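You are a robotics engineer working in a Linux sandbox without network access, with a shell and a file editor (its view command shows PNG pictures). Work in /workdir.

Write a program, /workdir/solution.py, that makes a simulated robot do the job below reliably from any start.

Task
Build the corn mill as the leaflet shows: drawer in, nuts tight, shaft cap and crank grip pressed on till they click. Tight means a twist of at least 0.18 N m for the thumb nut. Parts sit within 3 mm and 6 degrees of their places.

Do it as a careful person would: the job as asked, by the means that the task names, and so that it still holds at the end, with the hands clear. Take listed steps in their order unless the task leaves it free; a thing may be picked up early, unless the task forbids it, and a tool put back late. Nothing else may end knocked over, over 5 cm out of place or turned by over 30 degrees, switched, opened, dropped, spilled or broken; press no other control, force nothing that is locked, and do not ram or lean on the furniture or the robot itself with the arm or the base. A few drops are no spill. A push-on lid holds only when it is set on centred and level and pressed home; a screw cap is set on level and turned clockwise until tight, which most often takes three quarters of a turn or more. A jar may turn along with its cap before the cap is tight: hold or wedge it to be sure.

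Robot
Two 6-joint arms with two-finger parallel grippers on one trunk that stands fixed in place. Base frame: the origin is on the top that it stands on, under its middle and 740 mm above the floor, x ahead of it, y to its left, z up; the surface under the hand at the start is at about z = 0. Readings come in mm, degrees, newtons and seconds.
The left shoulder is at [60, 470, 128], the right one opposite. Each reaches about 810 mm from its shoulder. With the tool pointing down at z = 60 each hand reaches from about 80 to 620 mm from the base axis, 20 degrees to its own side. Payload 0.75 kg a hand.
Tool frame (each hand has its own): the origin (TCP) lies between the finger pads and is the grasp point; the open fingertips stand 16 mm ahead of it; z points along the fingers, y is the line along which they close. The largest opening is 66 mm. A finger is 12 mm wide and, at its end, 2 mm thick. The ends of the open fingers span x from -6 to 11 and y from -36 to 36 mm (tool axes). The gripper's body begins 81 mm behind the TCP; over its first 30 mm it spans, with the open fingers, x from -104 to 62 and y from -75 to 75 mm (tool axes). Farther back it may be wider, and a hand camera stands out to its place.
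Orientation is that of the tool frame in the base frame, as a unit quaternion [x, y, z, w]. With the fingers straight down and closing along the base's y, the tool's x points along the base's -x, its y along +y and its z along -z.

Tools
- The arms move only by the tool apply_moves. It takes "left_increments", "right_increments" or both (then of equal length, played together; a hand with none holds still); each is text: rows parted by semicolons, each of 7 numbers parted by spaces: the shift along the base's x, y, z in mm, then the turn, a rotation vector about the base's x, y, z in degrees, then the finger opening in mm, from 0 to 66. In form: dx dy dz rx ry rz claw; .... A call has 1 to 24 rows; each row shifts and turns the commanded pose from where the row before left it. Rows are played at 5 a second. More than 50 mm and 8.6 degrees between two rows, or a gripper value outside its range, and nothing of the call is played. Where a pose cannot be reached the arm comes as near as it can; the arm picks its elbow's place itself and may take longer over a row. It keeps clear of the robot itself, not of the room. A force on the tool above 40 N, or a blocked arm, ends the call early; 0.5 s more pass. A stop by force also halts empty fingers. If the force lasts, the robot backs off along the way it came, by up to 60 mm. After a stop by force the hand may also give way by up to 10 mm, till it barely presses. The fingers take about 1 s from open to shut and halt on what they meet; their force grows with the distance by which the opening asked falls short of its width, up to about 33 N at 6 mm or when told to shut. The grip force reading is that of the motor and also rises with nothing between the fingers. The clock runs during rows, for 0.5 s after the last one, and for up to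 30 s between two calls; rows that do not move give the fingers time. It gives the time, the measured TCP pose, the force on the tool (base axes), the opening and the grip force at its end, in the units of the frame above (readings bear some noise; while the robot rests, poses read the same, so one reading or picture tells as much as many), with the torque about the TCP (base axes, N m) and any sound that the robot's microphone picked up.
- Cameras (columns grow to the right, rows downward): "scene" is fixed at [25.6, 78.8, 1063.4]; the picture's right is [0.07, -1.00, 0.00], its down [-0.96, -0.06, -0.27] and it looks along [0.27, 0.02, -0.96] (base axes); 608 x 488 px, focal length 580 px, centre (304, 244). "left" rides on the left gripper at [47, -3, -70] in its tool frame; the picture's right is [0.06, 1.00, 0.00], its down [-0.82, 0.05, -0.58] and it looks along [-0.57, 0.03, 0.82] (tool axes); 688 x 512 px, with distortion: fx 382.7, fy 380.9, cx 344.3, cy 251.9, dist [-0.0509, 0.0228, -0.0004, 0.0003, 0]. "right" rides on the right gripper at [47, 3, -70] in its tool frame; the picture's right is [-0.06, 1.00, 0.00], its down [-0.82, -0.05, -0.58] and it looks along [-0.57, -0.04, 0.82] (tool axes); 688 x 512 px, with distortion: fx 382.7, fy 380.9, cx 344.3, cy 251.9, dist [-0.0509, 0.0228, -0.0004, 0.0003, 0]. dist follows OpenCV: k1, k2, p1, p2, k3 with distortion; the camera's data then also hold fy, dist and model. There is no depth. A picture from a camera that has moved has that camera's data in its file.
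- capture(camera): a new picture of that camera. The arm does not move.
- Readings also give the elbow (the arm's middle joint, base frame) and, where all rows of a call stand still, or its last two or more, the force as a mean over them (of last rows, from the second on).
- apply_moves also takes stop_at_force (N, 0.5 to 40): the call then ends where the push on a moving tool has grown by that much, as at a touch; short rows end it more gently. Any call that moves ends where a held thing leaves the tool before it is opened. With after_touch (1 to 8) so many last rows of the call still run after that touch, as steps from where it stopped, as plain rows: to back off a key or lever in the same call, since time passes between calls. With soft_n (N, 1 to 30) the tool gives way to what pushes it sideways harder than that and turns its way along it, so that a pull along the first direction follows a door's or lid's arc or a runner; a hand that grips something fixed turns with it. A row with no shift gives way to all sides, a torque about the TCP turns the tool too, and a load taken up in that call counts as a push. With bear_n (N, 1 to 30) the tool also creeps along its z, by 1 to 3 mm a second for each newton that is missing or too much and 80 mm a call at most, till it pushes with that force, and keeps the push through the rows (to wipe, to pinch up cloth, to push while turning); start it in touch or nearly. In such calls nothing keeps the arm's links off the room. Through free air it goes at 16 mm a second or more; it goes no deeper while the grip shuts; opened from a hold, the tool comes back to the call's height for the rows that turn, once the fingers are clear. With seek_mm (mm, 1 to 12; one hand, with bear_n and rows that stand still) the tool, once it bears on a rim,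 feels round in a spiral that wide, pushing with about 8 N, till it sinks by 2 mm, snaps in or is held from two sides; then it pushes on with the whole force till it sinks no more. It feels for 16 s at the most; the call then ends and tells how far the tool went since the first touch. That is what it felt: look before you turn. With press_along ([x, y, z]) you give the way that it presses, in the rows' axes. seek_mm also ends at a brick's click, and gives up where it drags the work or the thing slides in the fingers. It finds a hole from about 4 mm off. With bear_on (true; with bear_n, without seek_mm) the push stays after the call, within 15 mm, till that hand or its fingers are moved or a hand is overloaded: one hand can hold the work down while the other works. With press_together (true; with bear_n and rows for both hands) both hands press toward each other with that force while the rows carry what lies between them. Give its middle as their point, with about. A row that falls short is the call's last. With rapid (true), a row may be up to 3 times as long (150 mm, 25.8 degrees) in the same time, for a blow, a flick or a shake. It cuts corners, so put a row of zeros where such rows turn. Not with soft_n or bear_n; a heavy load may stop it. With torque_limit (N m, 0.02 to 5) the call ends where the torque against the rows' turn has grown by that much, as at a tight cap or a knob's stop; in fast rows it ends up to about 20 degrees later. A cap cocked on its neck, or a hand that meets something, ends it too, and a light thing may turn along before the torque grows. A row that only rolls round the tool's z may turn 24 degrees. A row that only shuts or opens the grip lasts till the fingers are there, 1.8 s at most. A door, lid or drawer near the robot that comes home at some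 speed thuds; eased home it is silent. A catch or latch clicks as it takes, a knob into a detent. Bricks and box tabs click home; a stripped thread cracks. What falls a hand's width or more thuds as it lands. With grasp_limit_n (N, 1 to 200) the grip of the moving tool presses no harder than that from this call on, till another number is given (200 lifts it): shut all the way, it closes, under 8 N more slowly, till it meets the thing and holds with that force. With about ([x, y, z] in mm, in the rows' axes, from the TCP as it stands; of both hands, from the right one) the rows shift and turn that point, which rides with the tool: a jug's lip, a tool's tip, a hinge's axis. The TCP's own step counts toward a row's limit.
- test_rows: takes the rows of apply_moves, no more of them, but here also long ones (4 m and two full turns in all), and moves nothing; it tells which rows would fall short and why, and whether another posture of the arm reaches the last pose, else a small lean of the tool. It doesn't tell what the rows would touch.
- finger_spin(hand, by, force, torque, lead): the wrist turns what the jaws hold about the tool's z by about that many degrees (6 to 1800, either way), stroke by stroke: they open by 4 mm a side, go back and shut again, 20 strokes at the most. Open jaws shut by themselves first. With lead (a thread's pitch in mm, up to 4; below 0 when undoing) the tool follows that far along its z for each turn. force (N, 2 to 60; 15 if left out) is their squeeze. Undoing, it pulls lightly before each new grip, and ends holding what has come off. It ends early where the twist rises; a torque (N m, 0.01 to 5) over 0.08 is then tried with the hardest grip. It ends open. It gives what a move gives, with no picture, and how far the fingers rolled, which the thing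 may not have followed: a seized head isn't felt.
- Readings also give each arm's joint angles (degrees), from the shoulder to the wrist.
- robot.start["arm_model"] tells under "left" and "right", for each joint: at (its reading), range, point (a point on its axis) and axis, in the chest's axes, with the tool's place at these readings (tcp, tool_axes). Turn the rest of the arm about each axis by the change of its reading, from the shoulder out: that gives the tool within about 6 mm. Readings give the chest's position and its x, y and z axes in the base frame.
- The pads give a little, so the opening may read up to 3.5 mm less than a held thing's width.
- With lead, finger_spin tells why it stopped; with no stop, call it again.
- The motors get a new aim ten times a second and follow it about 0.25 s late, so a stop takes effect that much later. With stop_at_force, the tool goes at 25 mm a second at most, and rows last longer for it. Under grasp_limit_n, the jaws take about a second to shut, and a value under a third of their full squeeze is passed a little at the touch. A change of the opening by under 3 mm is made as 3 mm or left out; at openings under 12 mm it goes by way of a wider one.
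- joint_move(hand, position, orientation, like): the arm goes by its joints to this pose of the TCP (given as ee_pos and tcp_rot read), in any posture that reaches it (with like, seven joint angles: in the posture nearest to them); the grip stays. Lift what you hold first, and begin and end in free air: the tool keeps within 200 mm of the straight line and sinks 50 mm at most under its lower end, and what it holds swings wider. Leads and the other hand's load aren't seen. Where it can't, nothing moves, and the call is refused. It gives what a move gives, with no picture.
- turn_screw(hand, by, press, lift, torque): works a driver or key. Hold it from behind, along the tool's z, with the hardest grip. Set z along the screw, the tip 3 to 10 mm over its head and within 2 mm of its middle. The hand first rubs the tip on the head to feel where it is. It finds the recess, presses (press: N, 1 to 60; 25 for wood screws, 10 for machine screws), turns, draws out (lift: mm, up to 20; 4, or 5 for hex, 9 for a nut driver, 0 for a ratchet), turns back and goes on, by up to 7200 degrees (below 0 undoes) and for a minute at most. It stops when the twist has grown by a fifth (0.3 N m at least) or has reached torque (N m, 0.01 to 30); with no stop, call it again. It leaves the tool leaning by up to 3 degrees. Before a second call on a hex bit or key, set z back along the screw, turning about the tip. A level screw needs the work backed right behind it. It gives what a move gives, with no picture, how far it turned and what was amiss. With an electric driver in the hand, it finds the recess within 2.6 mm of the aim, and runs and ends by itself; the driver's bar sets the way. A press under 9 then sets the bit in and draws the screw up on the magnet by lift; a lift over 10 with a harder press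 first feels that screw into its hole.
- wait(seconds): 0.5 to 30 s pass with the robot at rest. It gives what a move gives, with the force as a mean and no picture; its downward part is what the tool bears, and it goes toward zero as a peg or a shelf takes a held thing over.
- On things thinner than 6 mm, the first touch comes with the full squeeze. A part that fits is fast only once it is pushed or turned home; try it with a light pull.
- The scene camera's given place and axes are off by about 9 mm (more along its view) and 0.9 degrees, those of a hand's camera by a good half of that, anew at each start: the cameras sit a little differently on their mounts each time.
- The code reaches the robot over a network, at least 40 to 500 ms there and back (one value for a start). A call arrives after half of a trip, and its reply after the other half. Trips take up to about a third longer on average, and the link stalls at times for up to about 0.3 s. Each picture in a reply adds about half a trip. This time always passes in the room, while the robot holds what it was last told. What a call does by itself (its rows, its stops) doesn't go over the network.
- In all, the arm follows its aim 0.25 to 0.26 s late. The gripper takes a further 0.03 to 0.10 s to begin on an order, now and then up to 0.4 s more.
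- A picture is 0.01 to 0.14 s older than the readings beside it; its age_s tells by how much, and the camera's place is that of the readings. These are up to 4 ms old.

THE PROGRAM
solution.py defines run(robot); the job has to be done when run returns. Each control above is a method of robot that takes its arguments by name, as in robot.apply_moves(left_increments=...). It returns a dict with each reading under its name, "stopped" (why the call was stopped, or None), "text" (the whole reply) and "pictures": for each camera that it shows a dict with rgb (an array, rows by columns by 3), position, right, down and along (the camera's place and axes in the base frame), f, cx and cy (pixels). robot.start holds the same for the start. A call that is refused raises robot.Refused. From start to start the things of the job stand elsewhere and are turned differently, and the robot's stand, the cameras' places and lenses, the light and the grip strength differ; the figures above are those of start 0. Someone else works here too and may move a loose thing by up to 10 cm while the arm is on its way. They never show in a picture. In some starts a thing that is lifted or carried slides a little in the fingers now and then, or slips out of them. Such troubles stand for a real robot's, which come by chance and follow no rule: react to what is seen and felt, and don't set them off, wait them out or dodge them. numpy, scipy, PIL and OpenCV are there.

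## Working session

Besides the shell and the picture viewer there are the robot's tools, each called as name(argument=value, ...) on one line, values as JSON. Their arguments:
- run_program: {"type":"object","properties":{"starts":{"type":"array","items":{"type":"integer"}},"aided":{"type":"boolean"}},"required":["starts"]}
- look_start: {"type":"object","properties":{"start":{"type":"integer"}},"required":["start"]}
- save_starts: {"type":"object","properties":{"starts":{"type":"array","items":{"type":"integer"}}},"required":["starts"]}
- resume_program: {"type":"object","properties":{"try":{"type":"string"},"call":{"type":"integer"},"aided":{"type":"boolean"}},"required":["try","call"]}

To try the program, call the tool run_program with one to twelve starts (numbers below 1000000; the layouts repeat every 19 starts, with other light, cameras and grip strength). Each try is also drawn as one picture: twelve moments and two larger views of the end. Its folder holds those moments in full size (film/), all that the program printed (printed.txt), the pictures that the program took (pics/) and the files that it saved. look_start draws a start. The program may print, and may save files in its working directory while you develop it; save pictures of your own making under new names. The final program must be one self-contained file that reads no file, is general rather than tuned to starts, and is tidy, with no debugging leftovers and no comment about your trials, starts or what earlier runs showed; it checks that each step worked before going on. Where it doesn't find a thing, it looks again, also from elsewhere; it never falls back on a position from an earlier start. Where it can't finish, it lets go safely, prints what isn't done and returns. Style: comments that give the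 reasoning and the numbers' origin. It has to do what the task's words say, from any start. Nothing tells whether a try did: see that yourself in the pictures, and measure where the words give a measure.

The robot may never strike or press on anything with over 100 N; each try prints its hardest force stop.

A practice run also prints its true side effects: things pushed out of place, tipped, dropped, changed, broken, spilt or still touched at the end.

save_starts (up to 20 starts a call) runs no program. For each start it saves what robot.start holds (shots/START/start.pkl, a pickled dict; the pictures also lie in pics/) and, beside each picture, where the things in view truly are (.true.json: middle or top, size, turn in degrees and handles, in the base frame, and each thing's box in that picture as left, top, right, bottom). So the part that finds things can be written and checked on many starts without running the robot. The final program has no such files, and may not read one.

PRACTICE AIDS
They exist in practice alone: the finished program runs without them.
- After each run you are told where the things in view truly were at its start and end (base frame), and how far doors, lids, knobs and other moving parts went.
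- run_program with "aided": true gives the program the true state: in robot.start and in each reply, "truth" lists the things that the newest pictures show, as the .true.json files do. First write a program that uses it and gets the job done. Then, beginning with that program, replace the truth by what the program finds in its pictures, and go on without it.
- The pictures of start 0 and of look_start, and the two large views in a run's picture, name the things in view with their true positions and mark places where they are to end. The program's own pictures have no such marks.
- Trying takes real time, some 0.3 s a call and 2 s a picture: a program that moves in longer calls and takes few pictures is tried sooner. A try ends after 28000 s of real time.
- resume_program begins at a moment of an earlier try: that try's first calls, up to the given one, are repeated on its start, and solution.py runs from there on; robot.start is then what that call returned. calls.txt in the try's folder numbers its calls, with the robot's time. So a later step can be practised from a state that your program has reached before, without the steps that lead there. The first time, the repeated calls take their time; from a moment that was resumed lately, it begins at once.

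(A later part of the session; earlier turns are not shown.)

```bash
cd /workdir; ls; wc -l src/*; cp -r src /tmp/src_backup_041; cmp solution.py /tmp/final_candidate_041.py && echo same
```

```text
dev
pics
runs
shots
solution.py
src
start0
     8 src/00_head.txt
    88 src/10_geom.py
   160 src/20_solids.py
   237 src/30_view.py
   116 src/40_parts.py
   218 src/50_arm.py
   113 src/55_room.py
   109 src/60_survey.py
   137 src/70_bench.py
   188 src/72_look.py
   343 src/75_find.py
   330 src/78_hands.py
   163 src/79_stand.py
   479 src/80_job.py
    15 src/90_run.py
  2704 total
same
```

```bash
cd /workdir; cat src/80_job.py
```

```text
# ---------------------------------------------------------------------------------------- the job

DRAWER_SEAT = upright(0, -17.5, 13.3)
SHAFT_TOP = 216.0     # with the shaft on its spring
CRANK_YAW = -30.0     # in the leaflet's view from above it points 30 degrees to the front of the bridge
# Sideways offsets (mm) to try, one after the other, when a hole does not take its pin.
PROBES = [np.zeros(3)] * 2 + [r * heading(a + 20 * r)
                              for r, step in ((1.2, 90), (2.4, 60)) for a in range(0, 360, step)]


def at(x, z, yaw=0.0):
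    return upright(x, 0, z, yaw)


class Job(Stand):
    def ready(self, thing):
        """See to it that a part stands where the left hand can take it."""
        for last in [False] * 5 + [True]:
            for part in [thing] + self.parts:
                if part.place is None:
                    self.search(part.haunt[:3] * (1, 1, 0))
            takers = [arm for arm in self.arms if self.can_take(arm, thing)]
            if takers or thing.fitted:
                break
            if last:
                raise Trouble(f"the {thing.kind.name} cannot be stood up")
            self.right_up(thing)
        if self.right in takers and (self.left not in takers or self.left.range_to(thing.at) > 560):
            self.hand_over(thing)

    def seat(self, thing, seat):
        thing.seat, thing.place = seat, self.mill.place @ seat

    # The drawer

    def pusher(self, y):
        """The easiest pose with the fingertips in front of the drawer's knob and just above its foot."""
        blocks = self.blocks(*self.trays, *(part for part in self.parts if part.kind is DRAWER))
        tools = [pinch(carry(self.mill.place, (0, y, 30)), yaw_of(self.mill.place) + 90 + yaw)
                 for yaw in (0, 180, 90, -90)]
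        costs = [self.awkwardness(self.left, tool, 30, 0, blocks) + 8 * k for k, tool in enumerate(tools)]
        if min(costs) == np.inf:
            raise Trouble("the left hand cannot get in front of the drawer")
        return tools[int(np.argmin(costs))]

    def front_picture(self):
        """A picture of the mill's front from as straight before it as the wrist can turn."""
        arm, knob = self.left, carry(self.mill.place, (0, -80, 10))
        for aside in (0, 25, -25, 50, -50, 70, -70):
            toward = yaw_of(self.mill.place) + 90 + aside
            point = knob - 30 * heading(toward)
            side = wrap(toward - bearing(point - arm.shoulder))
            view = self.look_at(arm, point, side, 125) if abs(side) < 160 else None
            if view is not None:
                return self.checked(view)
        raise Trouble("the mill's front cannot be looked at")

    def feed_drawer(self, drawer):
        """Hold the drawer by its front wall and feed it into the opening, which leaves it only 2 mm
        all round, out of the camera's sight. So it goes in askew, an upper corner first, with 6 to
        8 mm of room. That corner is then borne against the opening's, where it stays while the
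        drawer is set straight. The deck stops the inner finger when 34 mm are still to go."""
        arm = self.left

        def inside(depth, out=-2.0, askew=0.0):
            aside = np.interp(out, (-6, -3, 1.5), (-8, -3, 1.5))
            corner = pose(turn([0, 0, 6 * askew]) @ turn([-10 * askew, 0, 0]), (53.3 + aside, depth - 65, 66 + out))
            return self.mill.place @ corner @ pose(at=(-51, -70.5, -49))

        def feed(stage, pace):
            # Friction alone holds the hand back by 7 mm at most.
            goal = inside(*stage) @ inverse(arm.hold)
            arm.go(goal, pace, learn=False)
            note("feed", stage, gap(inverse(self.mill.place) @ arm.tool @ arm.hold, inverse(self.mill.place) @ inside(*stage)), arm.force)
            if (goal - arm.tool)[:3, 3] @ self.mill.place[:3, 1] > 11:
                raise Trouble("the drawer has run against the rim of its opening")

        self.ready(drawer)
        self.place_mill(True)
        self.front_picture()
        hold, _ = self.choose(arm, drawer, [inside(-14, -6, 1)], 40)
        self.pick(arm, drawer, hold)
        self.travel(arm, shifted(inside(-16, -6, 1), 30 * UP) @ inverse(arm.hold))
        self.check_held(snap(arm))
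        arm.go(inside(-12, -6, 1) @ inverse(arm.hold), 15)
        arm.settle(inside(-8, -6, 1) @ inverse(arm.hold), carry(arm.hold, (51, 70, 49)), 0.9, 5)
        try:
            for stage in ((7, -6, 1), (7, 3, 1), (12, 3, 0.6), (18, 2, 0.3), (28, 0, 0), (22, -2, 0)):
                feed(stage, 8)
            # If it is in, the opening's sides keep the wrist from swinging it, and that joint lags.
            lags = []
            for angle in (4, -8, 4):
                arm.roll(angle, 2)
                lags.append(arm.order[5] - arm.q[5])
            note("swing", np.array(lags))
            if lags[0] - lags[1] < 1.2:
                raise Trouble("the drawer has not found its opening")
            for depth in (45, 65, 84):
                feed((depth, -2.5), 12)
        except Trouble:
            # It has to be out from under the deck before the hand may rise.
            if arm.held is not None:
                arm.misses.append(inside(-14, -6, 1) @ hold)
                arm.go(inside(-25, -3) @ inverse(arm.hold), 10, learn=False)
            raise
        self.let_go(arm, 50)
        self.seat(drawer, shifted(DRAWER_SEAT, (0, -36, 0)))

    def drawer_gap(self, drawer):
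        """Measure how far the drawer stands out of its opening; None if it is not seen there."""
        view, offs = self.front_picture(), np.arange(-3, 100, 0.5)
        places = [self.mill.place @ shifted(DRAWER_SEAT, (0, -off, 0)) for off in offs]
        k, score = self.best_of(view, drawer, places)
        # The empty opening has much the same edges, but no brass knob.
        knob = view.read(view.coloured(BRASS), view.project(carry(places[k], circle(0, -63, 30, 5)))).mean()
        note("drawer gap", offs[k], score, knob, view=view, items=[(DRAWER.shape, places[k], self.screens(view, drawer))])
        if score < (0.3 if knob > 0.4 else 0.5):
            return None
        self.seat(drawer, shifted(DRAWER_SEAT, (0, -offs[k] * (offs[k] > 2.5), 0)))
        return offs[k]

    def close_drawer(self, drawer):
        """Push the drawer home by its knob with the shut fingers; tell whether it is then seen there."""
        arm = self.left
        for give in (6.0, 9.0, 12.0):
            start = drawer.seat[1, 3] - 98
            tool, inward = self.pusher(start), self.mill.place[:3, 1]
            self.travel(arm, tool, 0)
            arm.advance(shifted(tool, (-96 - start) * inward), inward, 6.0, give, press=True, learn=False)
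            note("push", arm.force)
            arm.go(shifted(arm.tool, 15 * UP - 20 * inward), 20)
            off = self.drawer_gap(drawer)
            if off is None or off <= 2.5:
                return off is not None
        raise Trouble("the drawer does not close")

    def put_drawer_in(self, drawer):
        if drawer.place is None and np.linalg.norm(drawer.haunt[:2] - self.mill.at[:2]) < 130:
            self.drawer_gap(drawer)    # lost so near, it may be in the opening
        if not drawer.fitted:
            self.feed_drawer(drawer)
        if not self.close_drawer(drawer):
            drawer.lose()
            raise Trouble("the drawer is not seen in its opening")
        self.slides = 0

    def check_drawer(self, drawer):
        off = self.drawer_gap(drawer)
        if off is None or off > 1.5 and not self.close_drawer(drawer):
            raise Trouble("the drawer is not seen in its opening")

    def place_body(self, drawer):
        self.place_mill(False)
        # Sliding shakes the drawer out by some millimetres. Where loose parts keep the hand from
        # it now, that is left for the last step.
        if self.slides:
            with contextlib.suppress(Trouble):
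                self.check_drawer(drawer)

    # Parts that go on from above

    def thread(self, seat, gate):
        """Bring the held part's hole over the tip of a pin, at the height `gate`, and down past it."""
        arm, above = self.left, gate - seat[2, 3]
        for probe in PROBES:
            self.check_held(self.mill_picture(arm))
            goal = shifted(self.mill.place @ seat, probe) @ inverse(arm.hold)
            arm.settle(shifted(goal, (above + 3) * UP), arm.hold[:3, 3], 0.6, 7)
            note("over", gap(arm.tool, shifted(goal, (above + 3) * UP)))
            left = arm.advance(shifted(goal, (above - 8) * UP), -UP, 2.5, 7.0, learn=False)
            note("gate", gate, probe[:2], left, arm.force)
            if left < 2:
                return
            arm.go(shifted(goal, (above + 8) * UP), 10, learn=False)
        self.mark = None
        raise Trouble(f"the {arm.held.kind.name} does not go over its pin")

    def bring(self, thing, seat, gates, cost=lambda tool: 0.0):
        """Fetch a part and lower it over the pins' tips, at the heights `gates`, onto a seat in the
        mill. Tell that seat, turned as the part has been set on."""
        arm = self.left
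        self.ready(thing)
        places = [self.mill.place @ seat @ upright(0, 0, 0, yaw) for yaw in np.arange(0, 360, thing.kind.period)]
        inward, rise = self.mill.at - places[0][:3, 3], gates[0] - seat[2, 3] + 10

        def costs(tool):
            # Off the middle, the camera should look toward the mill so as to see enough of it.
            away = abs(wrap(bearing(-tool[:3, 0]) - bearing(inward))) if np.hypot(*inward[:2]) > 20 else 0.0
            return cost(tool) + away / 8

        hold, place = self.choose(arm, thing, places, rise, costs)
        seat = inverse(self.mill.place) @ place
        self.pick(arm, thing, hold)
        self.travel(arm, shifted(self.mill.place @ seat, rise * UP) @ inverse(arm.hold))
        for gate in gates:
            goal = shifted(self.mill.place @ seat, (gate - seat[2, 3] + 10) * UP) @ inverse(arm.hold)
            if arm.tool[2, 3] > goal[2, 3] + 8:
                arm.go(goal, 12, learn=False)
            self.thread(seat, gate)
        goal = self.mill.place @ seat @ inverse(arm.hold)
        if arm.tool[2, 3] > goal[2, 3] + 14:
            arm.go(shifted(goal, 8 * UP), 10, learn=False)
        # A hole that bears against one side of its pin may catch on a step of it.
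        for probe in PROBES[1:7]:
            left = arm.advance(shifted(goal, probe), -UP, 3.0, 8.0, learn=False)
            note("seat", left, probe[:2], arm.force)
            if left < 5:
                break
            arm.go(shifted(goal, (left + 4) * UP), 10, learn=False)
        return seat

    def height_on_pin(self, thing, seat, share=0.33):
        """How far a part is seen above a seat; None if it is not on that pin. One picture that shows
        it down there is enough; what seems amiss in one is looked at from other sides."""
        arm, height = self.left, None
        self.seat(thing, seat)
        for side in (None, 0, 50, -50):
            view = snap(arm) if side is None else self.look_at(arm, thing.at + thing.kind.height * UP / 2, side, 150)
            if view is None:
                continue
            found = self.sight_fitted(self.checked(view), thing)
            if found.share > share and found.count > 8:
                height = found.place[2, 3] - thing.at[2]
                if height < 3.6:
                    return 0.0
        if height is None:
            thing.lose()
        else:
            self.seat(thing, shifted(seat, height * UP))
        return height

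    def check_seat(self, thing, seat):
        if self.height_on_pin(thing, seat) != 0:
            raise Trouble(f"the {thing.kind.name} is not seen on its seat")

    def stack(self, thing, seat, gates, fall=0.0, cost=lambda tool: 0.0):
        """Set a part on. Where the hand cannot follow it right down, it slides the last `fall` mm."""
        lost_there = thing.place is None and np.linalg.norm(thing.haunt[:2] - (self.mill.place @ seat)[:2, 3]) < 25
        if (lost_there or thing.fitted) and self.height_on_pin(thing, seat, 0.5 if lost_there else 0.33) == 0:
            return
        seat = shifted(self.bring(thing, shifted(seat, fall * UP), gates, cost), -fall * UP)
        self.let_go(self.left, 30)
        self.check_seat(thing, seat)

    def screw_on(self, nut, seat):
        """The nut slides down its rod till 7 mm above the bridge, where it takes the thread, of
        about 1.1 mm pitch. From there it is turned by strokes of the wrist, some seven of them."""
        arm, claw = self.left, NUT.width + 13
        if not nut.fitted or nut.seat[2, 3] > seat[2, 3] + 10:
            self.stack(nut, shifted(seat, 7 * UP), [ROD_TOP], 2, lambda tool: 99 * (180 - lean_of(tool)))

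        def over(yaw, rise=0.0):
            # The fingertips stay 9 mm above the bridge, on which they must not catch.
            return pointing(carry(self.mill.place @ seat, (0, 0, 25 + rise)), yaw)

        def take_nut(roll):
            # A nut held off the wrist's axis drags the whole mill along, so each grip is aimed anew.
            arm.roll(facing - arm.q[5])
            self.mill_picture(arm)
            arm.roll(roll - arm.q[5])
            miss = arm.settle(over(bearing(-arm.tool[:3, 0])), (0, 0, 10), 0.6, 6)
            note("aim", gap(arm.tool, over(bearing(-arm.tool[:3, 0]))), self.mill.at[:2], yaw_of(self.mill.place))
            self.mark = None
            if miss > 3 or abs(arm.grip(0) - NUT.width) > 3.5:
                arm.grip(claw)
                raise Trouble("the fingers did not close on the thumb nut")

        def free_nut():
            # The open hand spins back above the nut, where a finger cannot catch on it.
            arm.relax()
            arm.grip(claw)
            arm.settle(over(bearing(-arm.tool[:3, 0]), 11), within=2.5, tries=3)

        def holds_twist():
            # 0.18 N m is asked; about 0.06 of the reading is the wrist's own friction.
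            twists = []
            while len(twists) < 18 and max(twists, default=0) < 0.33:
                arm.roll(-2, 2)
                twists.append(arm.twist)
            note("tight", np.array(twists) * 100, arm.width)
            return max(twists) > 0.27

        inward = bearing(self.mill.at - nut.at)
        yaw = min((inward + aside for aside in (0, 20, -20)),
                  key=lambda a: self.awkwardness(arm, over(a), 20, claw, self.blocks(nut)))
        self.travel(arm, over(yaw, 20), claw)
        arm.go(over(yaw, 10), 12)
        facing = arm.q[5]
        for _ in range(13):
            take_nut(166)
            # The wrist runs on for 0.25 s after a stop. At 40 degrees a second the pads bear that.
            stopped = arm.roll(-166 - arm.q[5], 8, torque_limit=0.12)
            note("stroke", arm.q[5], bool(stopped), arm.width)
            free_nut()
            if stopped:
                take_nut(np.clip(facing, -110, 160))
                tight = holds_twist()
                free_nut()
                if tight:
                    break
        else:
            raise Trouble("the thumb nut turns without getting tight")
        arm.roll(facing - arm.q[5])
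        arm.go(shifted(arm.tool, 14 * UP), 20)
        self.check_seat(nut, seat)

    def fit_crank(self, crank, seat):
        """The crank's hexagon has only 2 degrees of play. So it is borne down on the shaft's and
        turned till it drops on, within a sixth of a turn; then both are turned to their place."""
        arm = self.left
        rest = shifted(seat, 19 * UP) @ upright(0, 0, 0, -30)

        def wound_up(tool):
            # The wrist needs room to turn on either way.
            q = arm.joints_for(tool, 601.0)
            return 0 if q is None else max(0, abs(q[5]) - 80)

        def aim(yaw, z):
            return self.mill.place @ seat @ upright(0, 0, z, yaw) @ inverse(arm.hold)

        def height():
            return (inverse(self.mill.place @ seat) @ arm.tool @ arm.hold)[2, 3]

        self.bring(crank, rest, [SHAFT_TOP], wound_up)
        for yaw in (*range(-30, 41, 5), *range(35, -41, -5)):
            arm.go(aim(yaw, 9), 5, learn=False)
            note("hex", yaw, height(), arm.force)
            if height() < 13.5:
                break
        else:
            raise Trouble("the crank does not drop on the shaft's hexagon")
        left = arm.advance(aim(yaw, 0), -UP, 3.0, 8.0, learn=False)
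        note("crank seat", left)
        if left > 5:
            raise Trouble("the crank sticks on the shaft")
        arm.go(aim(0, 1), 10, learn=False)
        self.check_held(self.mill_picture(arm))
        arm.go(aim(0, 1), 10, learn=False)
        self.let_go(arm, 30)
        self.check_seat(crank, seat)

    def measure_crank(self, crank):
        """The crank turns freely with the shaft and sags on it, so it is measured whenever that
        counts. Tell where the tip of its pin is in the mill."""
        for side in (0, 45, -45):
            view = self.look_at(self.left, carry(crank.place, (THROW / 2, 0, 8)), side, 125)
            if view is None:
                continue
            self.checked(view)
            places = [crank.place @ upright(0, 0, 0, yaw) for yaw in range(-180, 180, 2)]
            guess, behind = places[self.best_of(view, crank, places)[0]], self.screens(view, crank)
            found = fit([view], CRANK.shape, guess, doubt_at(guess, guess, (0.5, 0.5, 1.0), (1.0, 2.5, 3.0)),
                        behind, (5, 3, 2))
            seen = inverse(self.mill.place) @ found.place
            note("crank", found.share, found.count, yaw_of(seen), carry(seen, (THROW, 0, 24)), view=view, items=[(CRANK.shape, found.place, behind)])
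            if found.share > 0.4 and found.count > 25:
                self.seat(crank, at(0, crank.seat[2, 3], yaw_of(seen)))
                return carry(seen, (THROW, 0, 24))
        raise Trouble("the crank is not seen on the shaft")

    def press_on(self, thing, seat, gate, sag):
        """Set a push fit on its pin, which gives way by up to `sag` mm, and press it till it snaps."""
        arm = self.left

        def press(goal):
            snaps = arm.snaps
            for depth in range(3, 37, 3):    # about 3 N harder each time; push fits take up to 25 N
                stopped = arm.move(shifted(goal, -depth * UP), 10, learn=False)
                note("press", depth, gap(arm.tool, goal)[:3], arm.force, arm.snaps)
                thing.snapped = arm.snaps > snaps
                if thing.snapped or stopped or arm.tool[2, 3] < goal[2, 3] - sag:
                    break

        if not thing.snapped:
            seat = shifted(self.bring(thing, shifted(seat, 2 * UP), [gate]), -2 * UP)
            press(self.mill.place @ seat @ inverse(arm.hold))
            self.let_go(arm, 30)
            self.seat(thing, seat)
        if not thing.snapped:
            # It slides between the pads before it snaps, so the shut fingertips press on its top.
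            self.mill_picture(arm)
            tool = pinch(thing.at + thing.kind.height * UP, bearing(-arm.tool[:3, 0]))
            self.travel(arm, shifted(tool, 12 * UP), 0)
            arm.settle(shifted(tool, 6 * UP), (3.5, 0, 16), 0.8)
            press(tool)
            arm.go(shifted(tool, 15 * UP), 15, learn=False)
        if not thing.snapped:
            raise Trouble(f"the {thing.kind.name} does not snap on")

    def press_grip_on(self, grip, crank):
        if not grip.snapped:
            self.ready(grip)
            x, y, tip = self.measure_crank(crank)
            self.press_on(grip, upright(x, y, tip - 16), tip, 13)

    def turn_crank(self, grip, crank):
        """Should the pressing have turned the crank, lead it back by its grip."""
        arm = self.left
        for _ in range(4):
            x, y, tip = self.measure_crank(crank)
            self.seat(grip, upright(x, y, tip - 16))
            off = wrap(CRANK_YAW - yaw_of(crank.seat))
            if abs(off) < 1.3:    # 1.8 mm at the grip
                return
            hold, _ = self.choose(arm, grip, [grip.place], 20, lambda tool: 99 * (180 - lean_of(tool)))
            tool = grip.place @ hold
            self.travel(arm, drawn_back(tool, hover(grip, tool)), opening(GRIP))
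            arm.settle(tool, within=0.9, tries=4)
            arm.grip(0)
            for angle in np.linspace(0, off, 2 + int(abs(off) / 6))[1:]:
                goal = nudged(tool, np.r_[np.zeros(5), angle], self.mill.at)
                arm.go(pose(tool[:3, :3], goal[:3, 3]), 6, learn=False)
            arm.settle(pose(tool[:3, :3], goal[:3, 3]), within=0.7, tries=4)
            arm.relax()
            arm.grip(opening(GRIP))
            arm.go(shifted(arm.tool, 35 * UP), 20)
        raise Trouble("the crank does not stay at its angle")

    # The whole

    def steps(self):
        """The steps in the leaflet's order. The seats' heights add up from the deck and the parts' own.
        The spring and the ring burr slide the last way alone, as fingers would meet the deck's collar."""
        (drawer, spring, shaft, ring, hopper, pillar, other_pillar,
         bridge, nut, other_nut, collar, crank, grip, cap) = self.parts
        return [("find the parts", self.find_all),
                ("put the drawer in", self.put_drawer_in, drawer),
                ("place the body", self.place_body, drawer),
                ("set the spring on", self.stack, spring, at(0, 76), [PIN_TOP], 9),
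                ("set the burr shaft on", self.stack, shaft, at(0, 90), [PIN_TOP]),
                ("set the ring burr on", self.stack, ring, at(0, 76), [SHAFT_TOP, 117], 23),
                ("set the hopper on", self.stack, hopper, at(0, 86), [SHAFT_TOP, 116]),
                ("set the first pillar on", self.stack, pillar, at(ROD, 76), [ROD_TOP]),
                ("set the second pillar on", self.stack, other_pillar, at(-ROD, 76), [ROD_TOP]),
                ("set the bridge on", self.stack, bridge, at(0, 154), [SHAFT_TOP, ROD_TOP]),
                ("tighten the first nut", self.screw_on, nut, at(ROD, 166)),
                ("tighten the second nut", self.screw_on, other_nut, at(-ROD, 166)),
                ("set the collar on", self.stack, collar, at(0, 166), [SHAFT_TOP]),
                ("set the crank on", self.fit_crank, crank, at(0, 188, CRANK_YAW)),
                ("press the shaft cap on", self.press_on, cap, at(0, 206), SHAFT_TOP, 4),
                ("press the crank grip on", self.press_grip_on, grip, crank),
                ("turn the crank to its place", self.turn_crank, grip, crank),
                ("see that the drawer has stayed in", self.check_drawer, drawer)]

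    def recover(self):
        """Empty both hands, lift them, and see to it that the mill's place is known."""
        for arm in self.arms:
            if arm.held is not None:
                self.set_down(arm)
            self.rise(arm)
        if self.mill.place is not None and self.mark is None and not self.study_mill(self.left, (0, 45), True):
            self.lose_mill()
        if self.mill.place is None:
            self.find_mill()

    def attempt(self, step, *arguments):
        """Do a step; after a mishap clear up and begin it anew, up to six times in all."""
        for last in [False] * 5 + [True]:
            try:
                self.recover()
                return step(*arguments)
            except Trouble as trouble:
                note("TROUBLE", trouble)
                if last:
                    raise

    def park(self):
        """Leave both hands empty and well clear of the mill; tell whether that could be done."""
        for empty in (self.set_down, self.lower, self.lower):
            with contextlib.suppress(Trouble):
                for arm in self.arms:
                    if arm.held is not None:
                        empty(arm)
                for arm in self.arms:
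                    self.clear_for(arm)
                return True
        return False
```

```bash
cd /workdir; cat src/55_room.py; cat src/72_look.py
```

```text
# -------------------------------------------------------------------------------------- clearance

# Blocks are rows of x, y, yaw, half length, half width, corner radius and top.
# These enclose the robot's own foot and camera mast:
MAST = [(0, 0, 0, 0, 0, 52, 70), (0, 0, 0, 0, 0, 34, 130), (-35, 0, 0, 0, 0, 30, 240), (-80, 0, 0, 0, 0, 30, 700)]


class Thing:
    """One real part or tray: where it was last seen, and whether it sits in the mill."""

    def __init__(self, kind, place=None):
        self.kind, self.place = kind, place
        self.seat = None       # its pose in the mill, once it is on it
        self.snapped = False   # whether it has been heard to go home
        self.rest = None       # where it stood last on the table
        self.haunt = None      # once it is lost, a block within which it will be

    @property
    def fitted(self):
        return self.seat is not None

    @property
    def upright(self):
        return lean_of(self.place) < 20

    def lose(self, top=0.0):
        wide = np.linalg.norm(skin(self.kind)[:, :2], axis=1).max()
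        self.haunt = np.array([*self.at[:2], 0, 0, 0, 100 + wide, max(top, self.kind.height + 4, min(2 * wide, 90))])
        self.place = self.seat = None

    @property
    def at(self):
        return self.place[:3, 3]

    def seen_as(self):
        return self.kind.shape.at(self.place)

    def blocks(self, place=None):
        place = self.place if place is None else place
        b = self.kind.blocks
        if place is None:
            return np.array([(0, 0, 0, 0, 0, 999, self.kind.height + 4) if self.haunt is None else self.haunt])
        if lean_of(place) > 20:
            # Lying, it is covered by discs.
            p = carry(place, skin(self.kind))
            return np.c_[p[:, :2], np.zeros((len(p), 3)), np.full(len(p), 4.0), p[:, 2]]
        p = carry(place, np.c_[b[:, :2], b[:, 5]])
        return np.c_[p[:, :2], np.full(len(b), yaw_of(place)), b[:, 2:5], p[:, 2]]


@functools.lru_cache(None)
def skin(kind):
    """Points round a part's blocks, from its foot to their tops."""
    out = []
    for x, y, a, b, r, top in kind.blocks:
        us, vs = (np.linspace(-h, h, 1 + int(np.ceil(h / 6))) for h in (a, b))
        edge = [(u, v) for u in us for v in vs if abs(u) == a or abs(v) == b]
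        ring = circle(0, 0, 0, r, max(4, int(r / 1.5)))[:-1, :2]
        flat = (np.array(edge)[:, None] + ring).reshape(-1, 2) + (x, y)
        out += [np.c_[flat, np.full(len(flat), z)] for z in np.linspace(0, top, 2 + int(top / 35))]
    return np.vstack(out)


@functools.lru_cache(None)
def hand_skin(width):
    """Points on the underside of a hand (tool frame): the wedge-shaped fingers, the rail that
    they run on, the housing beyond it and the camera before it; and, since it may lean, on its
    sides. The sizes are those given for the gripper."""
    def sheet(x0, x1, y, z):
        return [(u, v, z)
                for u in np.linspace(x0, x1, 1 + int((x1 - x0) / 9)) for v in np.linspace(-y, y, 1 + int(y / 4.5))]
    points = sheet(-35, 30, 76, -81) + sheet(-105, -35, 30, -81) + sheet(36, 63, 16, -58)
    for z in (-98, -115, -135):
        points += sheet(-105, -105, 30, z) + sheet(63, 63, 16, z + 22)
        points += [(x, y, z) for x in (-80, -55) for y in (-30, 30)]
    points += [(x, y, -105) for x in (-35, -13, 8, 30) for y in (-76, 76)]
    for up in (0, 5, 10, 17, 25, 35, 45, 55, 70, 85):
        for x in np.linspace(max(-2 - 0.37 * up, -30), min(9 + 0.22 * up, 25), 3 + up // 15):
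            points += [(x, side * (width / 2 + y), 16 - up) for side in (-1, 1) for y in (0, min(2 + 0.44 * up, 38))]
    return np.array(points)


def rooms(points, blocks, above=1.0):
    """How far each point stays clear of the blocks (below 0: it lies in one). Room over their
    tops is counted `above` times."""
    d = points[..., None, :2] - blocks[:, :2]
    c, s = np.cos(np.radians(blocks[:, 2])), np.sin(np.radians(blocks[:, 2]))
    u = np.abs(d[..., 0] * c + d[..., 1] * s) - blocks[:, 3]
    v = np.abs(d[..., 1] * c - d[..., 0] * s) - blocks[:, 4]
    beside = np.hypot(np.maximum(u, 0), np.maximum(v, 0)) + np.minimum(np.maximum(u, v), 0) - blocks[:, 5]
    return np.maximum(beside, above * (points[..., None, 2] - blocks[:, 6])).min(axis=-1, initial=np.inf)


def room(points, blocks, above=1.0):
    return float(rooms(points, blocks, above).min())


def table_room(points, blocks):
    """The same along the table, whatever the heights."""
    return rooms(points * (1, 1, 0) - 999 * UP, blocks)


def grid(xs, ys):
    return np.array([(x, y, 0.0) for x in xs for y in ys])


def arm_room(arm, q, blocks):
    """The same for the wrist and the forearm, taken as 45 mm thick round their middle line."""
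    T, _, joints = arm.chain.forward(q + arm.errors[:6])
    line = np.vstack([np.linspace(joints[2], joints[4], 12), np.linspace(joints[4], carry(T, (0, 0, -130)), 4)])
    return room(line, blocks) - 45


# ---------------------------------------------------------------------------------------- looking

def doubt_at(place, pivot, along, about):
    """The covariance of a pose that may be off along and about the axes of `pivot`."""
    M = lever(place[:3, 3] - pivot[:3, 3]) @ np.kron(np.eye(2), pivot[:3, :3])
    return M @ np.diag(np.r_[along, about] ** 2.0) @ M.T


def levelled(place, z=None):
    return upright(*place[:2, 3], place[2, 3] if z is None else z, yaw_of(place))


def moved_on_top(guess, found, kind):
    """The guess, shifted and turned on its level top as the found pose is."""
    spin = 0 if kind.round and abs(guess[2, 2]) > 0.9 else gap(found, guess)[5]
    return pose(turn(spin * UP) @ guess[:3, :3], (*found[:2, 3], guess[2, 3]))


def colour_share(view, kind, place):
    pixels = view.pixels_of(kind.shape, place)
    return view.read(view.coloured(LOOKS[kind][0]), pixels).mean() if len(pixels) else 0.0


class Lookout(Bench):
    """Measures things that are about where they are expected."""

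    def __init__(self, robot):
        super().__init__(robot)
        self.survey = Survey(self.arms)
        self.mark = None    # the mill as a landmark; None while it may have moved

    def view_of(self, arm, point, side=0.0, drop=200.0):
        """A pose, `drop` above a point, from which the hand's camera shows it just below the
        fingertips, or farther up between them where the arm cannot get that near."""
        out, blocks = bearing(point - arm.shoulder) + side, self.blocks()
        for back in (0, 20, 40, 70, 100, 140, -40, -80):
            for lean in (0, 12, 24):
                tool = pointing(point + drop * UP - (0.43 * drop + back + 3.5 * lean) * heading(out), out, lean)
                if arm.joints_for(tool) is not None and self.clear(arm, tool, 66, blocks) > 15:
                    return tool
        return None

    def look_at(self, arm, point, side=0.0, drop=200.0):
        """A picture of a point, or None if the hand cannot get to see it from that side."""
        tool = self.view_of(arm, point, side, drop)
        if tool is None:
            return None
        self.clear_for(arm)
        self.rise(arm)
        if self.route(arm, tool, 66) is None:
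            return None
        self.travel(arm, tool, 66 if arm.held is None else None)
        return snap(arm)

    def screens(self, view, *without):
        """The shapes that may hide something in this picture."""
        held = view.arm.held
        things = [t for t in [self.mill] + self.parts
                  if (t.fitted or t is self.mill) and t.place is not None and t not in without]
        shapes = [t.seen_as() for t in things if np.linalg.norm((t.at - view.eye)[:2]) < 400]
        return shapes + ([] if held is None or held in without else [held.kind.shape.at(view.tool @ view.arm.hold)])

    def put_mill(self, place):
        for part in self.parts:
            if part.seat is not None:
                part.place = place @ part.seat
        self.mill.place = place

    def lose_mill(self):
        self.mill.rest = self.mill.place
        self.mill.lose(max([ROD_TOP] + [part.blocks()[:, 6].max() for part in self.parts if part.fitted]))

    def mill_shapes(self):
        """The body, and its deck alone, each with the parts on it as things that merely hide."""
        fitted = [part.kind.shape.at(part.seat, 0.0) for part in self.parts if part.fitted]
        return Shape([BODY] + fitted), Shape([DECK_SHAPE] + fitted)

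    def sight_mill(self, view, loose=False):
        """Measure the mill's body in a picture, which also teaches the arm its reading errors.
        Tell whether it was there, or None if the picture could not show enough of it."""
        guess, (body, deck) = self.mill.place if self.mark is None else self.mark.place, self.mill_shapes()
        behind = self.screens(view, self.mill, *(part for part in self.parts if part.fitted))
        if len(view.outline(body, guess, behind, 4.0)[0]) < 45:
            return None
        still = 4 * self.survey.unsure(view.arm, guess[:3, 3])
        nudge = still + np.diag([1.5, 1.5, 0.5, 0.2, 0.2, 1.0]) ** 2
        found = Fit(guess) if loose else fit([view], body, guess, nudge, behind, (8, 5, 3, 2))
        if found.share < 0.78:
            other = lock_on(view, body, deck, guess, nudge + np.diag([30, 30, 0, 0, 0, 10]) ** 2, 45, behind)
            if other.share > found.share + 0.08 and other.count > found.count:
                found = other
        note("mill", found.share, found.count, gap(found.place, guess), view=view, items=[(body, found.place, behind)])
        # From over its middle only two parallel edges show, too little to tell of a new place.
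        off, plain = gap(found.place, guess), found.count > 75
        if found.share < 0.55 or found.count < 25 or not plain and off @ np.linalg.solve(nudge, off) > 12:
            return False
        if self.mark is None or plain and off @ np.linalg.solve(still, off) > 20:
            self.mark = Mark(levelled(found.place, 0.0))
        self.survey.add(view, self.mark, found)
        # The picture moves with the arm's corrected pose. The mill is then taken just as this
        # picture shows it, which leaves the arm's play out of the moves that follow.
        self.put_mill(view.arm.tool @ inverse(view.tool) @ found.place)
        view.tool, view.place = view.arm.tool, view.arm.tool @ view.arm.mount
        return True

    def checked(self, view):
        """That picture, after the mill has been measured anew in it, if it shows."""
        if self.sight_mill(view) is False:
            self.lose_mill()
            raise Trouble("the mill is not where it was")
        return view

    def mill_picture(self, arm):
        return self.checked(snap(arm))

    def study_mill(self, arm, sides, loose=False):
        """Measure the mill from several sides; tell in how many pictures it was found."""
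        seen = 0
        for side in sides:
            view = self.look_at(arm, self.mill.at + 60 * UP, side, 215)
            seen += view is not None and bool(self.sight_mill(view, loose and not seen))
        return seen

    def sight(self, view, thing):
        """Measure a loose thing that is about where it was seen last."""
        guess, shape, reach = thing.place, thing.kind.shape, 14.0
        beside = [t for t in self.parts if t.place is not None and not t.fitted and t not in (thing, view.arm.held)]
        behind = self.screens(view, thing) + [t.seen_as() for t in beside if np.linalg.norm(t.at - thing.at) < 110]
        start = slide(view, shape, guess, reach, behind, (0,) if thing.kind.round and thing.upright else (-6, 0, 6))[0]
        doubt = self.survey.unsure(view.arm, guess[:3, 3]) + np.diag([reach, reach, 0.5, 0.3, 0.3, 6.0]) ** 2
        found = fit([view], shape, guess, doubt, behind, (6, 4, 3, 2), start, size_doubt=0.01)
        colour = colour_share(view, thing.kind, found.place)
        note("sight " + thing.kind.name, found.share, found.count, gap(found.place, guess), colour, view=view, items=[(shape, found.place, behind)])
        # White on cream, or wood on wood, shows few edges; the right colour then makes up for some.
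        if found.share < 0.42 - 0.12 * (colour > 0.6) or found.count < 12:
            return False
        thing.place = moved_on_top(guess, found.place, thing.kind)
        thing.place[2, 3] = found.place[2, 3]
        return True

    def sight_held(self, view):
        """Measure how the held thing lies between the fingers; tell whether it was seen there."""
        arm = view.arm
        shape, guess = arm.held.kind.shape, view.tool @ arm.hold
        pads, behind = view.tool @ pose(at=(3, 0, 10)), self.screens(view, arm.held)
        doubt = doubt_at(guess, pads, (1.5, 0.7, 1.0), (1.0, 1.5, 1.0))
        found = fit([view], shape, guess, doubt, behind, (8, 5, 3, 2, 2), size_doubt=0.01)
        doubt = doubt_at(guess, pads, (5.0, 1.5, 6.0), (3.0, 12.0, 3.0))
        swings = [(0, way * angle) for angle in (6, 13, 21, 30) for way in (-1, 1)]
        for tip, swung in [(0, 0), (4, 0), (-4, 0)] + swings:
            if found.share > 0.6:
                break
            # It may have slid or swung in the grip.
            start = nudged(guess, np.r_[0, 0, 0, pads[:3, :2] @ (tip, swung)], pads[:3, 3])
            other = fit([view], shape, guess, doubt, behind, (8, 5, 3, 2, 2),
                        slide(view, shape, start, 12, behind)[0], size_doubt=0.01)
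            # Swung out of sight, a few edges would make a large share; so more of them must be met.
            if other.share > found.share + 0.12 and other.count > found.count:
                found = other
        note("held " + arm.held.kind.name, found.share, found.count, arm.width, gap(inverse(view.tool) @ found.place, arm.hold), view=view, items=[(shape, found.place, behind)])
        if found.share > 0.35:
            arm.hold = inverse(view.tool) @ found.place
        return found.share > 0.35

    def check_held(self, view):
        if not self.sight_held(view):
            raise Trouble(f"the {view.arm.held.kind.name} is not seen between the fingers")

    def sight_fitted(self, view, thing):
        """The best fit of a part on its pin, at its seat or stuck above it."""
        guess, behind, shape = thing.place, self.screens(view, thing), thing.kind.shape
        doubt = np.diag([1.0, 1.0, 6.0, 2.0, 2.0, 3.0]) ** 2
        tries = [fit([view], shape, guess, doubt, behind, (5, 3, 2), shifted(guess, z * UP), size_doubt=0.01)
                 for z in (0, 4, 8, 13, 19, 26)]
        found = max(tries, key=lambda f: f.share - 0.008 * abs(f.place[2, 3] - guess[2, 3]))
        note("fitted " + thing.kind.name, found.share, found.count, gap(found.place, guess), view=view, items=[(shape, found.place, behind)])
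        return found

    def best_of(self, view, thing, places):
        """Which of some places a picture agrees with best for a thing, and how well."""
        behind, scores = self.screens(view, thing), []
        for place in places:
            points, runs, weights = view.outline(thing.kind.shape, place, behind, 3.0)
            score = view.agreement(carry(place, points), runs @ place[:3, :3].T, weights, 0.8)
            scores.append(score * (len(points) > 20))
        return int(np.argmax(scores)), max(scores)
```

```bash
cd /workdir; cat dev/devsol.py; cat dev/devlib.py; cat /tmp/stub.py; cat dev/ed.py; cat dev/build.py; cat /tmp/m5.py; ls runs | tail -30
```

```text
import sys; sys.path.insert(0,'/workdir/dev')
from devlib import *
def tell_step(job,rb,thing):
    if 'truth' not in rb.start: return
    T=rb.capture(camera='scene').get('truth',[]); B=truth_of(T,'mill body')
    if B and isinstance(thing,Thing):
        for t in T:
            if t['name']==NAMES.get(thing.kind.name,thing.kind.name): note('TRUE',t['name'],carry(inverse(B[0]),t['centre']),t['foot_top_z'],'yaw',wrap(t['yaw']-yaw_of(B[0])),'tilt',t['tilt'])
def run_dev(robot,first=0,last=99,state=None,hook=None):
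    if state: state=glob.glob('/workdir/runs/'+state.replace('/','*/'))[0]
    rb=Log(robot,int(state.split('_')[-1][:-4]) if state else 0); k=-1
    try:
        job=restore(state,rb) if state else Job(rb)
        if hook: hook(job,rb)
        for k,(name,*step) in enumerate(job.steps()):
            if first<=k<=last:
                note('## STEP',k,name); job.attempt(*step); tell_step(job,rb,step[-1] if k==16 else step[1] if len(step)>1 else None); keep(job,f'{k} {name}')
        print('done' if last<99 or job.park() else 'not parked')
    except Exception:
        s=traceback.format_exc(); note('EXC',s.splitlines()[-1]); open('exc.txt','w').write(s); print('step',k,s.splitlines()[-1][:150])
    rb.save()
def exp(robot,state,f):
    base=int(state.split('_')[-1][:-4]); rb=Log(robot,base)
    try: f(restore(glob.glob('/workdir/runs/'+state.replace('/','*/'))[0],rb),rb)
    except Exception:
        s=traceback.format_exc(); note('EXC',s.splitlines()[-1]); open('exc.txt','w').write(s); print(s[-500:])
    rb.save()
import sys,glob,pickle,json,time,os,io,traceback
sys.path.insert(0,'/workdir/dev')
NOTES=[]; CTX={}
def fmt(x):
    if isinstance(x,np.ndarray): return '['+' '.join(f'{v:.1f}' for v in x.ravel())+']'
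    if isinstance(x,(float,np.floating)): return f'{x:.2f}'
    return str(x)[:110]
def note(*a,view=None,items=None):
    rb=CTX.get('robot'); n=(len(rb.L)-1+rb.base) if rb else 0
    line=f'{n} '+' '.join(fmt(x) for x in a)
    if view is not None and rb:
        os.makedirs('dbg',exist_ok=True); k=len(NOTES); NOTES.append(1)
        with open('fits.pkl','ab') as f: pickle.dump(dict(name=a[0],n=n,i=len(rb.L)-1,place=view.place,tool=getattr(view,'tool',None),hand=view.arm.hand if hasattr(view,'arm') else None,width=view.arm.width if hasattr(view,'arm') else None,found=[i[1] for i in items],args=a[1:]),f)
        cv2.imwrite(f'dbg/{n:04d}_{k:03d}_{str(a[0]).replace(" ","_")}.jpg',draw(view,[(i[0],i[1],(0,255,0),i[2]) for i in items],2,gam=.75)[:,:,::-1],[1,88])
    if rb:
        with open('notes.txt','a') as f: f.write(line+'\n')
    else: print(line)
for f in sorted(glob.glob(os.environ.get('SRC','/workdir/src')+'/[1-8]*.py')):
    exec(compile(open(f).read(),f,'exec'))
from mont import mont
np.set_printoptions(precision=2,suppress=True,linewidth=200)
class Log:
    def __init__(s,robot,base=0):
        s.r=robot; s.L=[('start',{},robot.start)]; s.start=robot.start; s.Refused=robot.Refused; s.base=base; CTX['robot']=s
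    def __getattr__(s,n):
        def f(**k):
            o=getattr(s.r,n)(**k); s.L.append((n,k,o)); return o
        return f
    def save(s):
        for n,k,o in s.L:
            for p in o.get('pictures',{}).values(): p['rgb']=cv2.imencode('.png',np.asarray(p['rgb']))[1]
        pickle.dump(s.L,open('log.pkl','wb'))
def load(run):
    L=pickle.load(open(glob.glob(f'/workdir/runs/{run}*/log.pkl')[0],'rb'))
    for n,k,o in L:
        for p in o.get('pictures',{}).values():
            if p['rgb'].ndim<3: p['rgb']=cv2.imdecode(p['rgb'],1)
    return L
KINDS={k.name:k for k in list(globals().values()) if isinstance(k,Kind)}
class P(pickle.Pickler):
    def persistent_id(s,o): return o.name if isinstance(o,Kind) else 'robot' if isinstance(o,Log) else None
def keep(job,name):
    rb=CTX['robot']; n=len(rb.L)-1+rb.base
    with open(f'state_{n}.pkl','wb') as f: P(f).dump(job)
    note('== STATE',name,n,'t',job.robot.L[-1][2].get('time_s') if hasattr(job.robot,'L') else 0)
def restore(path,robot):
    class U(pickle.Unpickler):
        def persistent_load(s,i): return robot if i=='robot' else KINDS[i]
    return U(open(path,'rb')).load()
NAMES={'mill body':'mill body','drawer':'meal drawer','spring':'burr spring','pillar':'brass pillar','bridge':'mill bridge','collar':'shaft collar','burr tray':'mill burr tray','drawer tray':'mill drawer tray'}
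FIX={'mill body':pose(at=(0,-3,0)),'crank':upright(0,39,0,-90),'bridge':upright(0,0,0,90),'burr tray':upright(0,0,0,90),'drawer tray':upright(0,0,0,90)}
def truth_of(things,name):
    return [upright(t['centre'][0],t['centre'][1],t['foot_top_z'][0],t['yaw'])@FIX.get(name,np.eye(4)) for t in things if t['name']==NAMES.get(name,name)]
def layout_truth(start):
    B=truth_of(start['truth'],'mill body')[0]
    for s in range(19):
        T=max((json.load(open(f))['things'] for f in glob.glob(f'/workdir/shots/{s}/pics/*.true.json')),key=len)
        if np.abs(gap(truth_of(T,'mill body')[0],B)).max()<3: return T
def fill_from_truth(job,start):
    T=layout_truth(start); used={}
    job.trays[0].place=truth_of(T,'burr tray')[0]
    for t in [job.mill]+job.parts:
        k=used[t.kind.name]=used.get(t.kind.name,-1)+1; t.place=truth_of(T,t.kind.name)[k]
    job.trays[1].place=levelled(job.parts[7].place@pose(at=(-50,70,0)),0)
def tell(job,robot,names=None):
    o=robot.capture(camera='scene'); T=o.get('truth',[]); B=truth_of(T,'mill body')
    for t in T:
        if B and t['name']!='mill body' and np.hypot(*(np.array(t['centre'])-B[0][:3,3])[:2])<110 and (not names or NAMES.get(names,names)==t['name']):
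            note('TRUE',t['name'],carry(inverse(B[0]),t['centre']),t['foot_top_z'],'yaw',wrap(t['yaw']-yaw_of(B[0])),'tilt',t['tilt'])
def draw(view,items,scale=2,crop=None,gam=0.7,pad=25):
    im=(255*(view.rgb/255)**gam).astype('uint8')
    im=cv2.resize(im,None,fx=scale,fy=scale,interpolation=cv2.INTER_CUBIC); allp=[]
    for it in items:
        sh,pl=it[:2]; col=it[2] if len(it)>2 else (0,255,0)
        p,r,w=view.outline(sh,pl,it[3] if len(it)>3 else (),4.0)
        px=view.project(carry(pl,p)); allp.append(px)
        for q in (px+.5)*scale-.5: cv2.circle(im,tuple(np.rint(q*16).astype(int)),12,col,-1,cv2.LINE_AA,4)
    if crop=='auto':
        a=np.vstack(allp)
        if len(a)==0: return im
        lo=np.maximum(a.min(0)-pad,0).astype(int); hi=(a.max(0)+pad).astype(int); crop=(lo[0],lo[1],hi[0],hi[1])
    if crop: im=im[int(crop[1]*scale):int(crop[3]*scale),int(crop[0]*scale):int(crop[2]*scale)]
    return np.ascontiguousarray(im)
def tiles(ims,out,size=440,cols=4):
    o=[]
    for im in ims:
        s=size/max(im.shape[:2]); o.append(cv2.resize(im,None,fx=s,fy=s,interpolation=cv2.INTER_AREA if s<1 else cv2.INTER_CUBIC))
    mont(o,out,cols=cols,rot=False)
_snap=snap
def snap(arm):
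    v=_snap(arm); rb=CTX.get('robot')
    if rb:
        with open('fits.pkl','ab') as f: pickle.dump(dict(name='snap',n=len(rb.L)-1+rb.base,i=len(rb.L)-1,place=v.place,tool=v.tool,hand=arm.hand,width=arm.width,found=[],args=()),f)
    return v
import sys,os; sys.path.insert(0,'/workdir/dev')
from devsol import *
def run(robot):
    run_dev(robot)
def sub(f,a,b):
    f='/workdir/src/'+[n for n in __import__('os').listdir('/workdir/src') if n.startswith(str(f)) and n.endswith('.py')][0]
    s=open(f).read(); assert s.count(a)==1,(f,s.count(a),a); open(f,'w').write(s.replace(a,b))
def between(f,a,b,new):
    f='/workdir/src/'+[n for n in __import__('os').listdir('/workdir/src') if n.startswith(str(f)) and n.endswith('.py')][0]
    s=open(f).read(); i=s.index(a); j=s.index(b,i+1) if b else len(s); open(f,'w').write(s[:i]+new+s[j:])
import glob,re,sys
s=open('/workdir/src/00_head.txt').read()+''.join(open(f).read() for f in sorted(glob.glob('/workdir/src/[1-9]*.py')))
s=re.sub(r'(?m)^ *note\(.*\n( {13}view=.*\n)?','',s)
assert 'note(' not in s
for a,c in (('except Trouble as trouble:\n                if last:','except Trouble:\n                if last:'),
            ('        found = max(tries, key=lambda f: f.share - 0.008 * abs(f.place[2, 3] - guess[2, 3]))\n        return found\n','        return max(tries, key=lambda f: f.share - 0.008 * abs(f.place[2, 3] - guess[2, 3]))\n'),
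            ('        weighed = [w for w in weighed if room(carry(w[1], skin(kind)), known) > -8]\n        return weighed\n','        return [w for w in weighed if room(carry(w[1], skin(kind)), known) > -8]\n')):
    assert s.count(a)==1,a
    s=s.replace(a,c)
compile(s,'solution','exec'); open(sys.argv[1] if len(sys.argv)>1 else '/workdir/solution.py','w').write(s); print(len(s.splitlines()),'lines')
import sys; sys.path.insert(0,'/workdir/dev')
sys.path.insert(0,'/tmp')
from m3 import *
SAG=1.8
out=[]
for c in cases:
    far,near=c['far'],c['near']
    v=mk(near); beh=B+[GRIP.shape.at(near['found'])]
    yaws=yaw_of(far['found'])+np.arange(-8,8.1,0.5); sc=[]; n=[]
    for y in yaws:
        place=at(0,188,y)@pose(turn([0,SAG,0])); p,r,w=v.outline(CRANK.shape,place,beh,3.0); n.append((len(p),int((p[:,0]>60).sum())))
        sc.append(v.agreement(carry(place,p),r@place[:3,:3].T,w,0.8)*(len(p)>20))
    sc=np.array(sc); k=sc.argmax(); other=np.abs(yaws-yaws[k])>1.4
    print(c['run'][4:],f'{yaws[k]-yaw_of(far["found"]):+.1f} {sc[k]:.2f} next {sc[other].max():.2f} at {yaws[other][sc[other].argmax()]-yaws[k]:+.1f} +-0.5: {sc[k-1]:.2f} {sc[k+1]:.2f}',n[k],end=' | ')
038_start61
038_start80
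039_start81
039_start82
039_start83
039_start84
039_start85
039_start86
039_start87
039_start99
040_start88
040_start89
040_start90
040_start91
040_start92
040_start93
040_start99
041_start100
041_start101
041_start102
041_start103
041_start104
041_start105
041_start106
041_start94
041_start95
041_start96
041_start97
041_start98
042_start101
```

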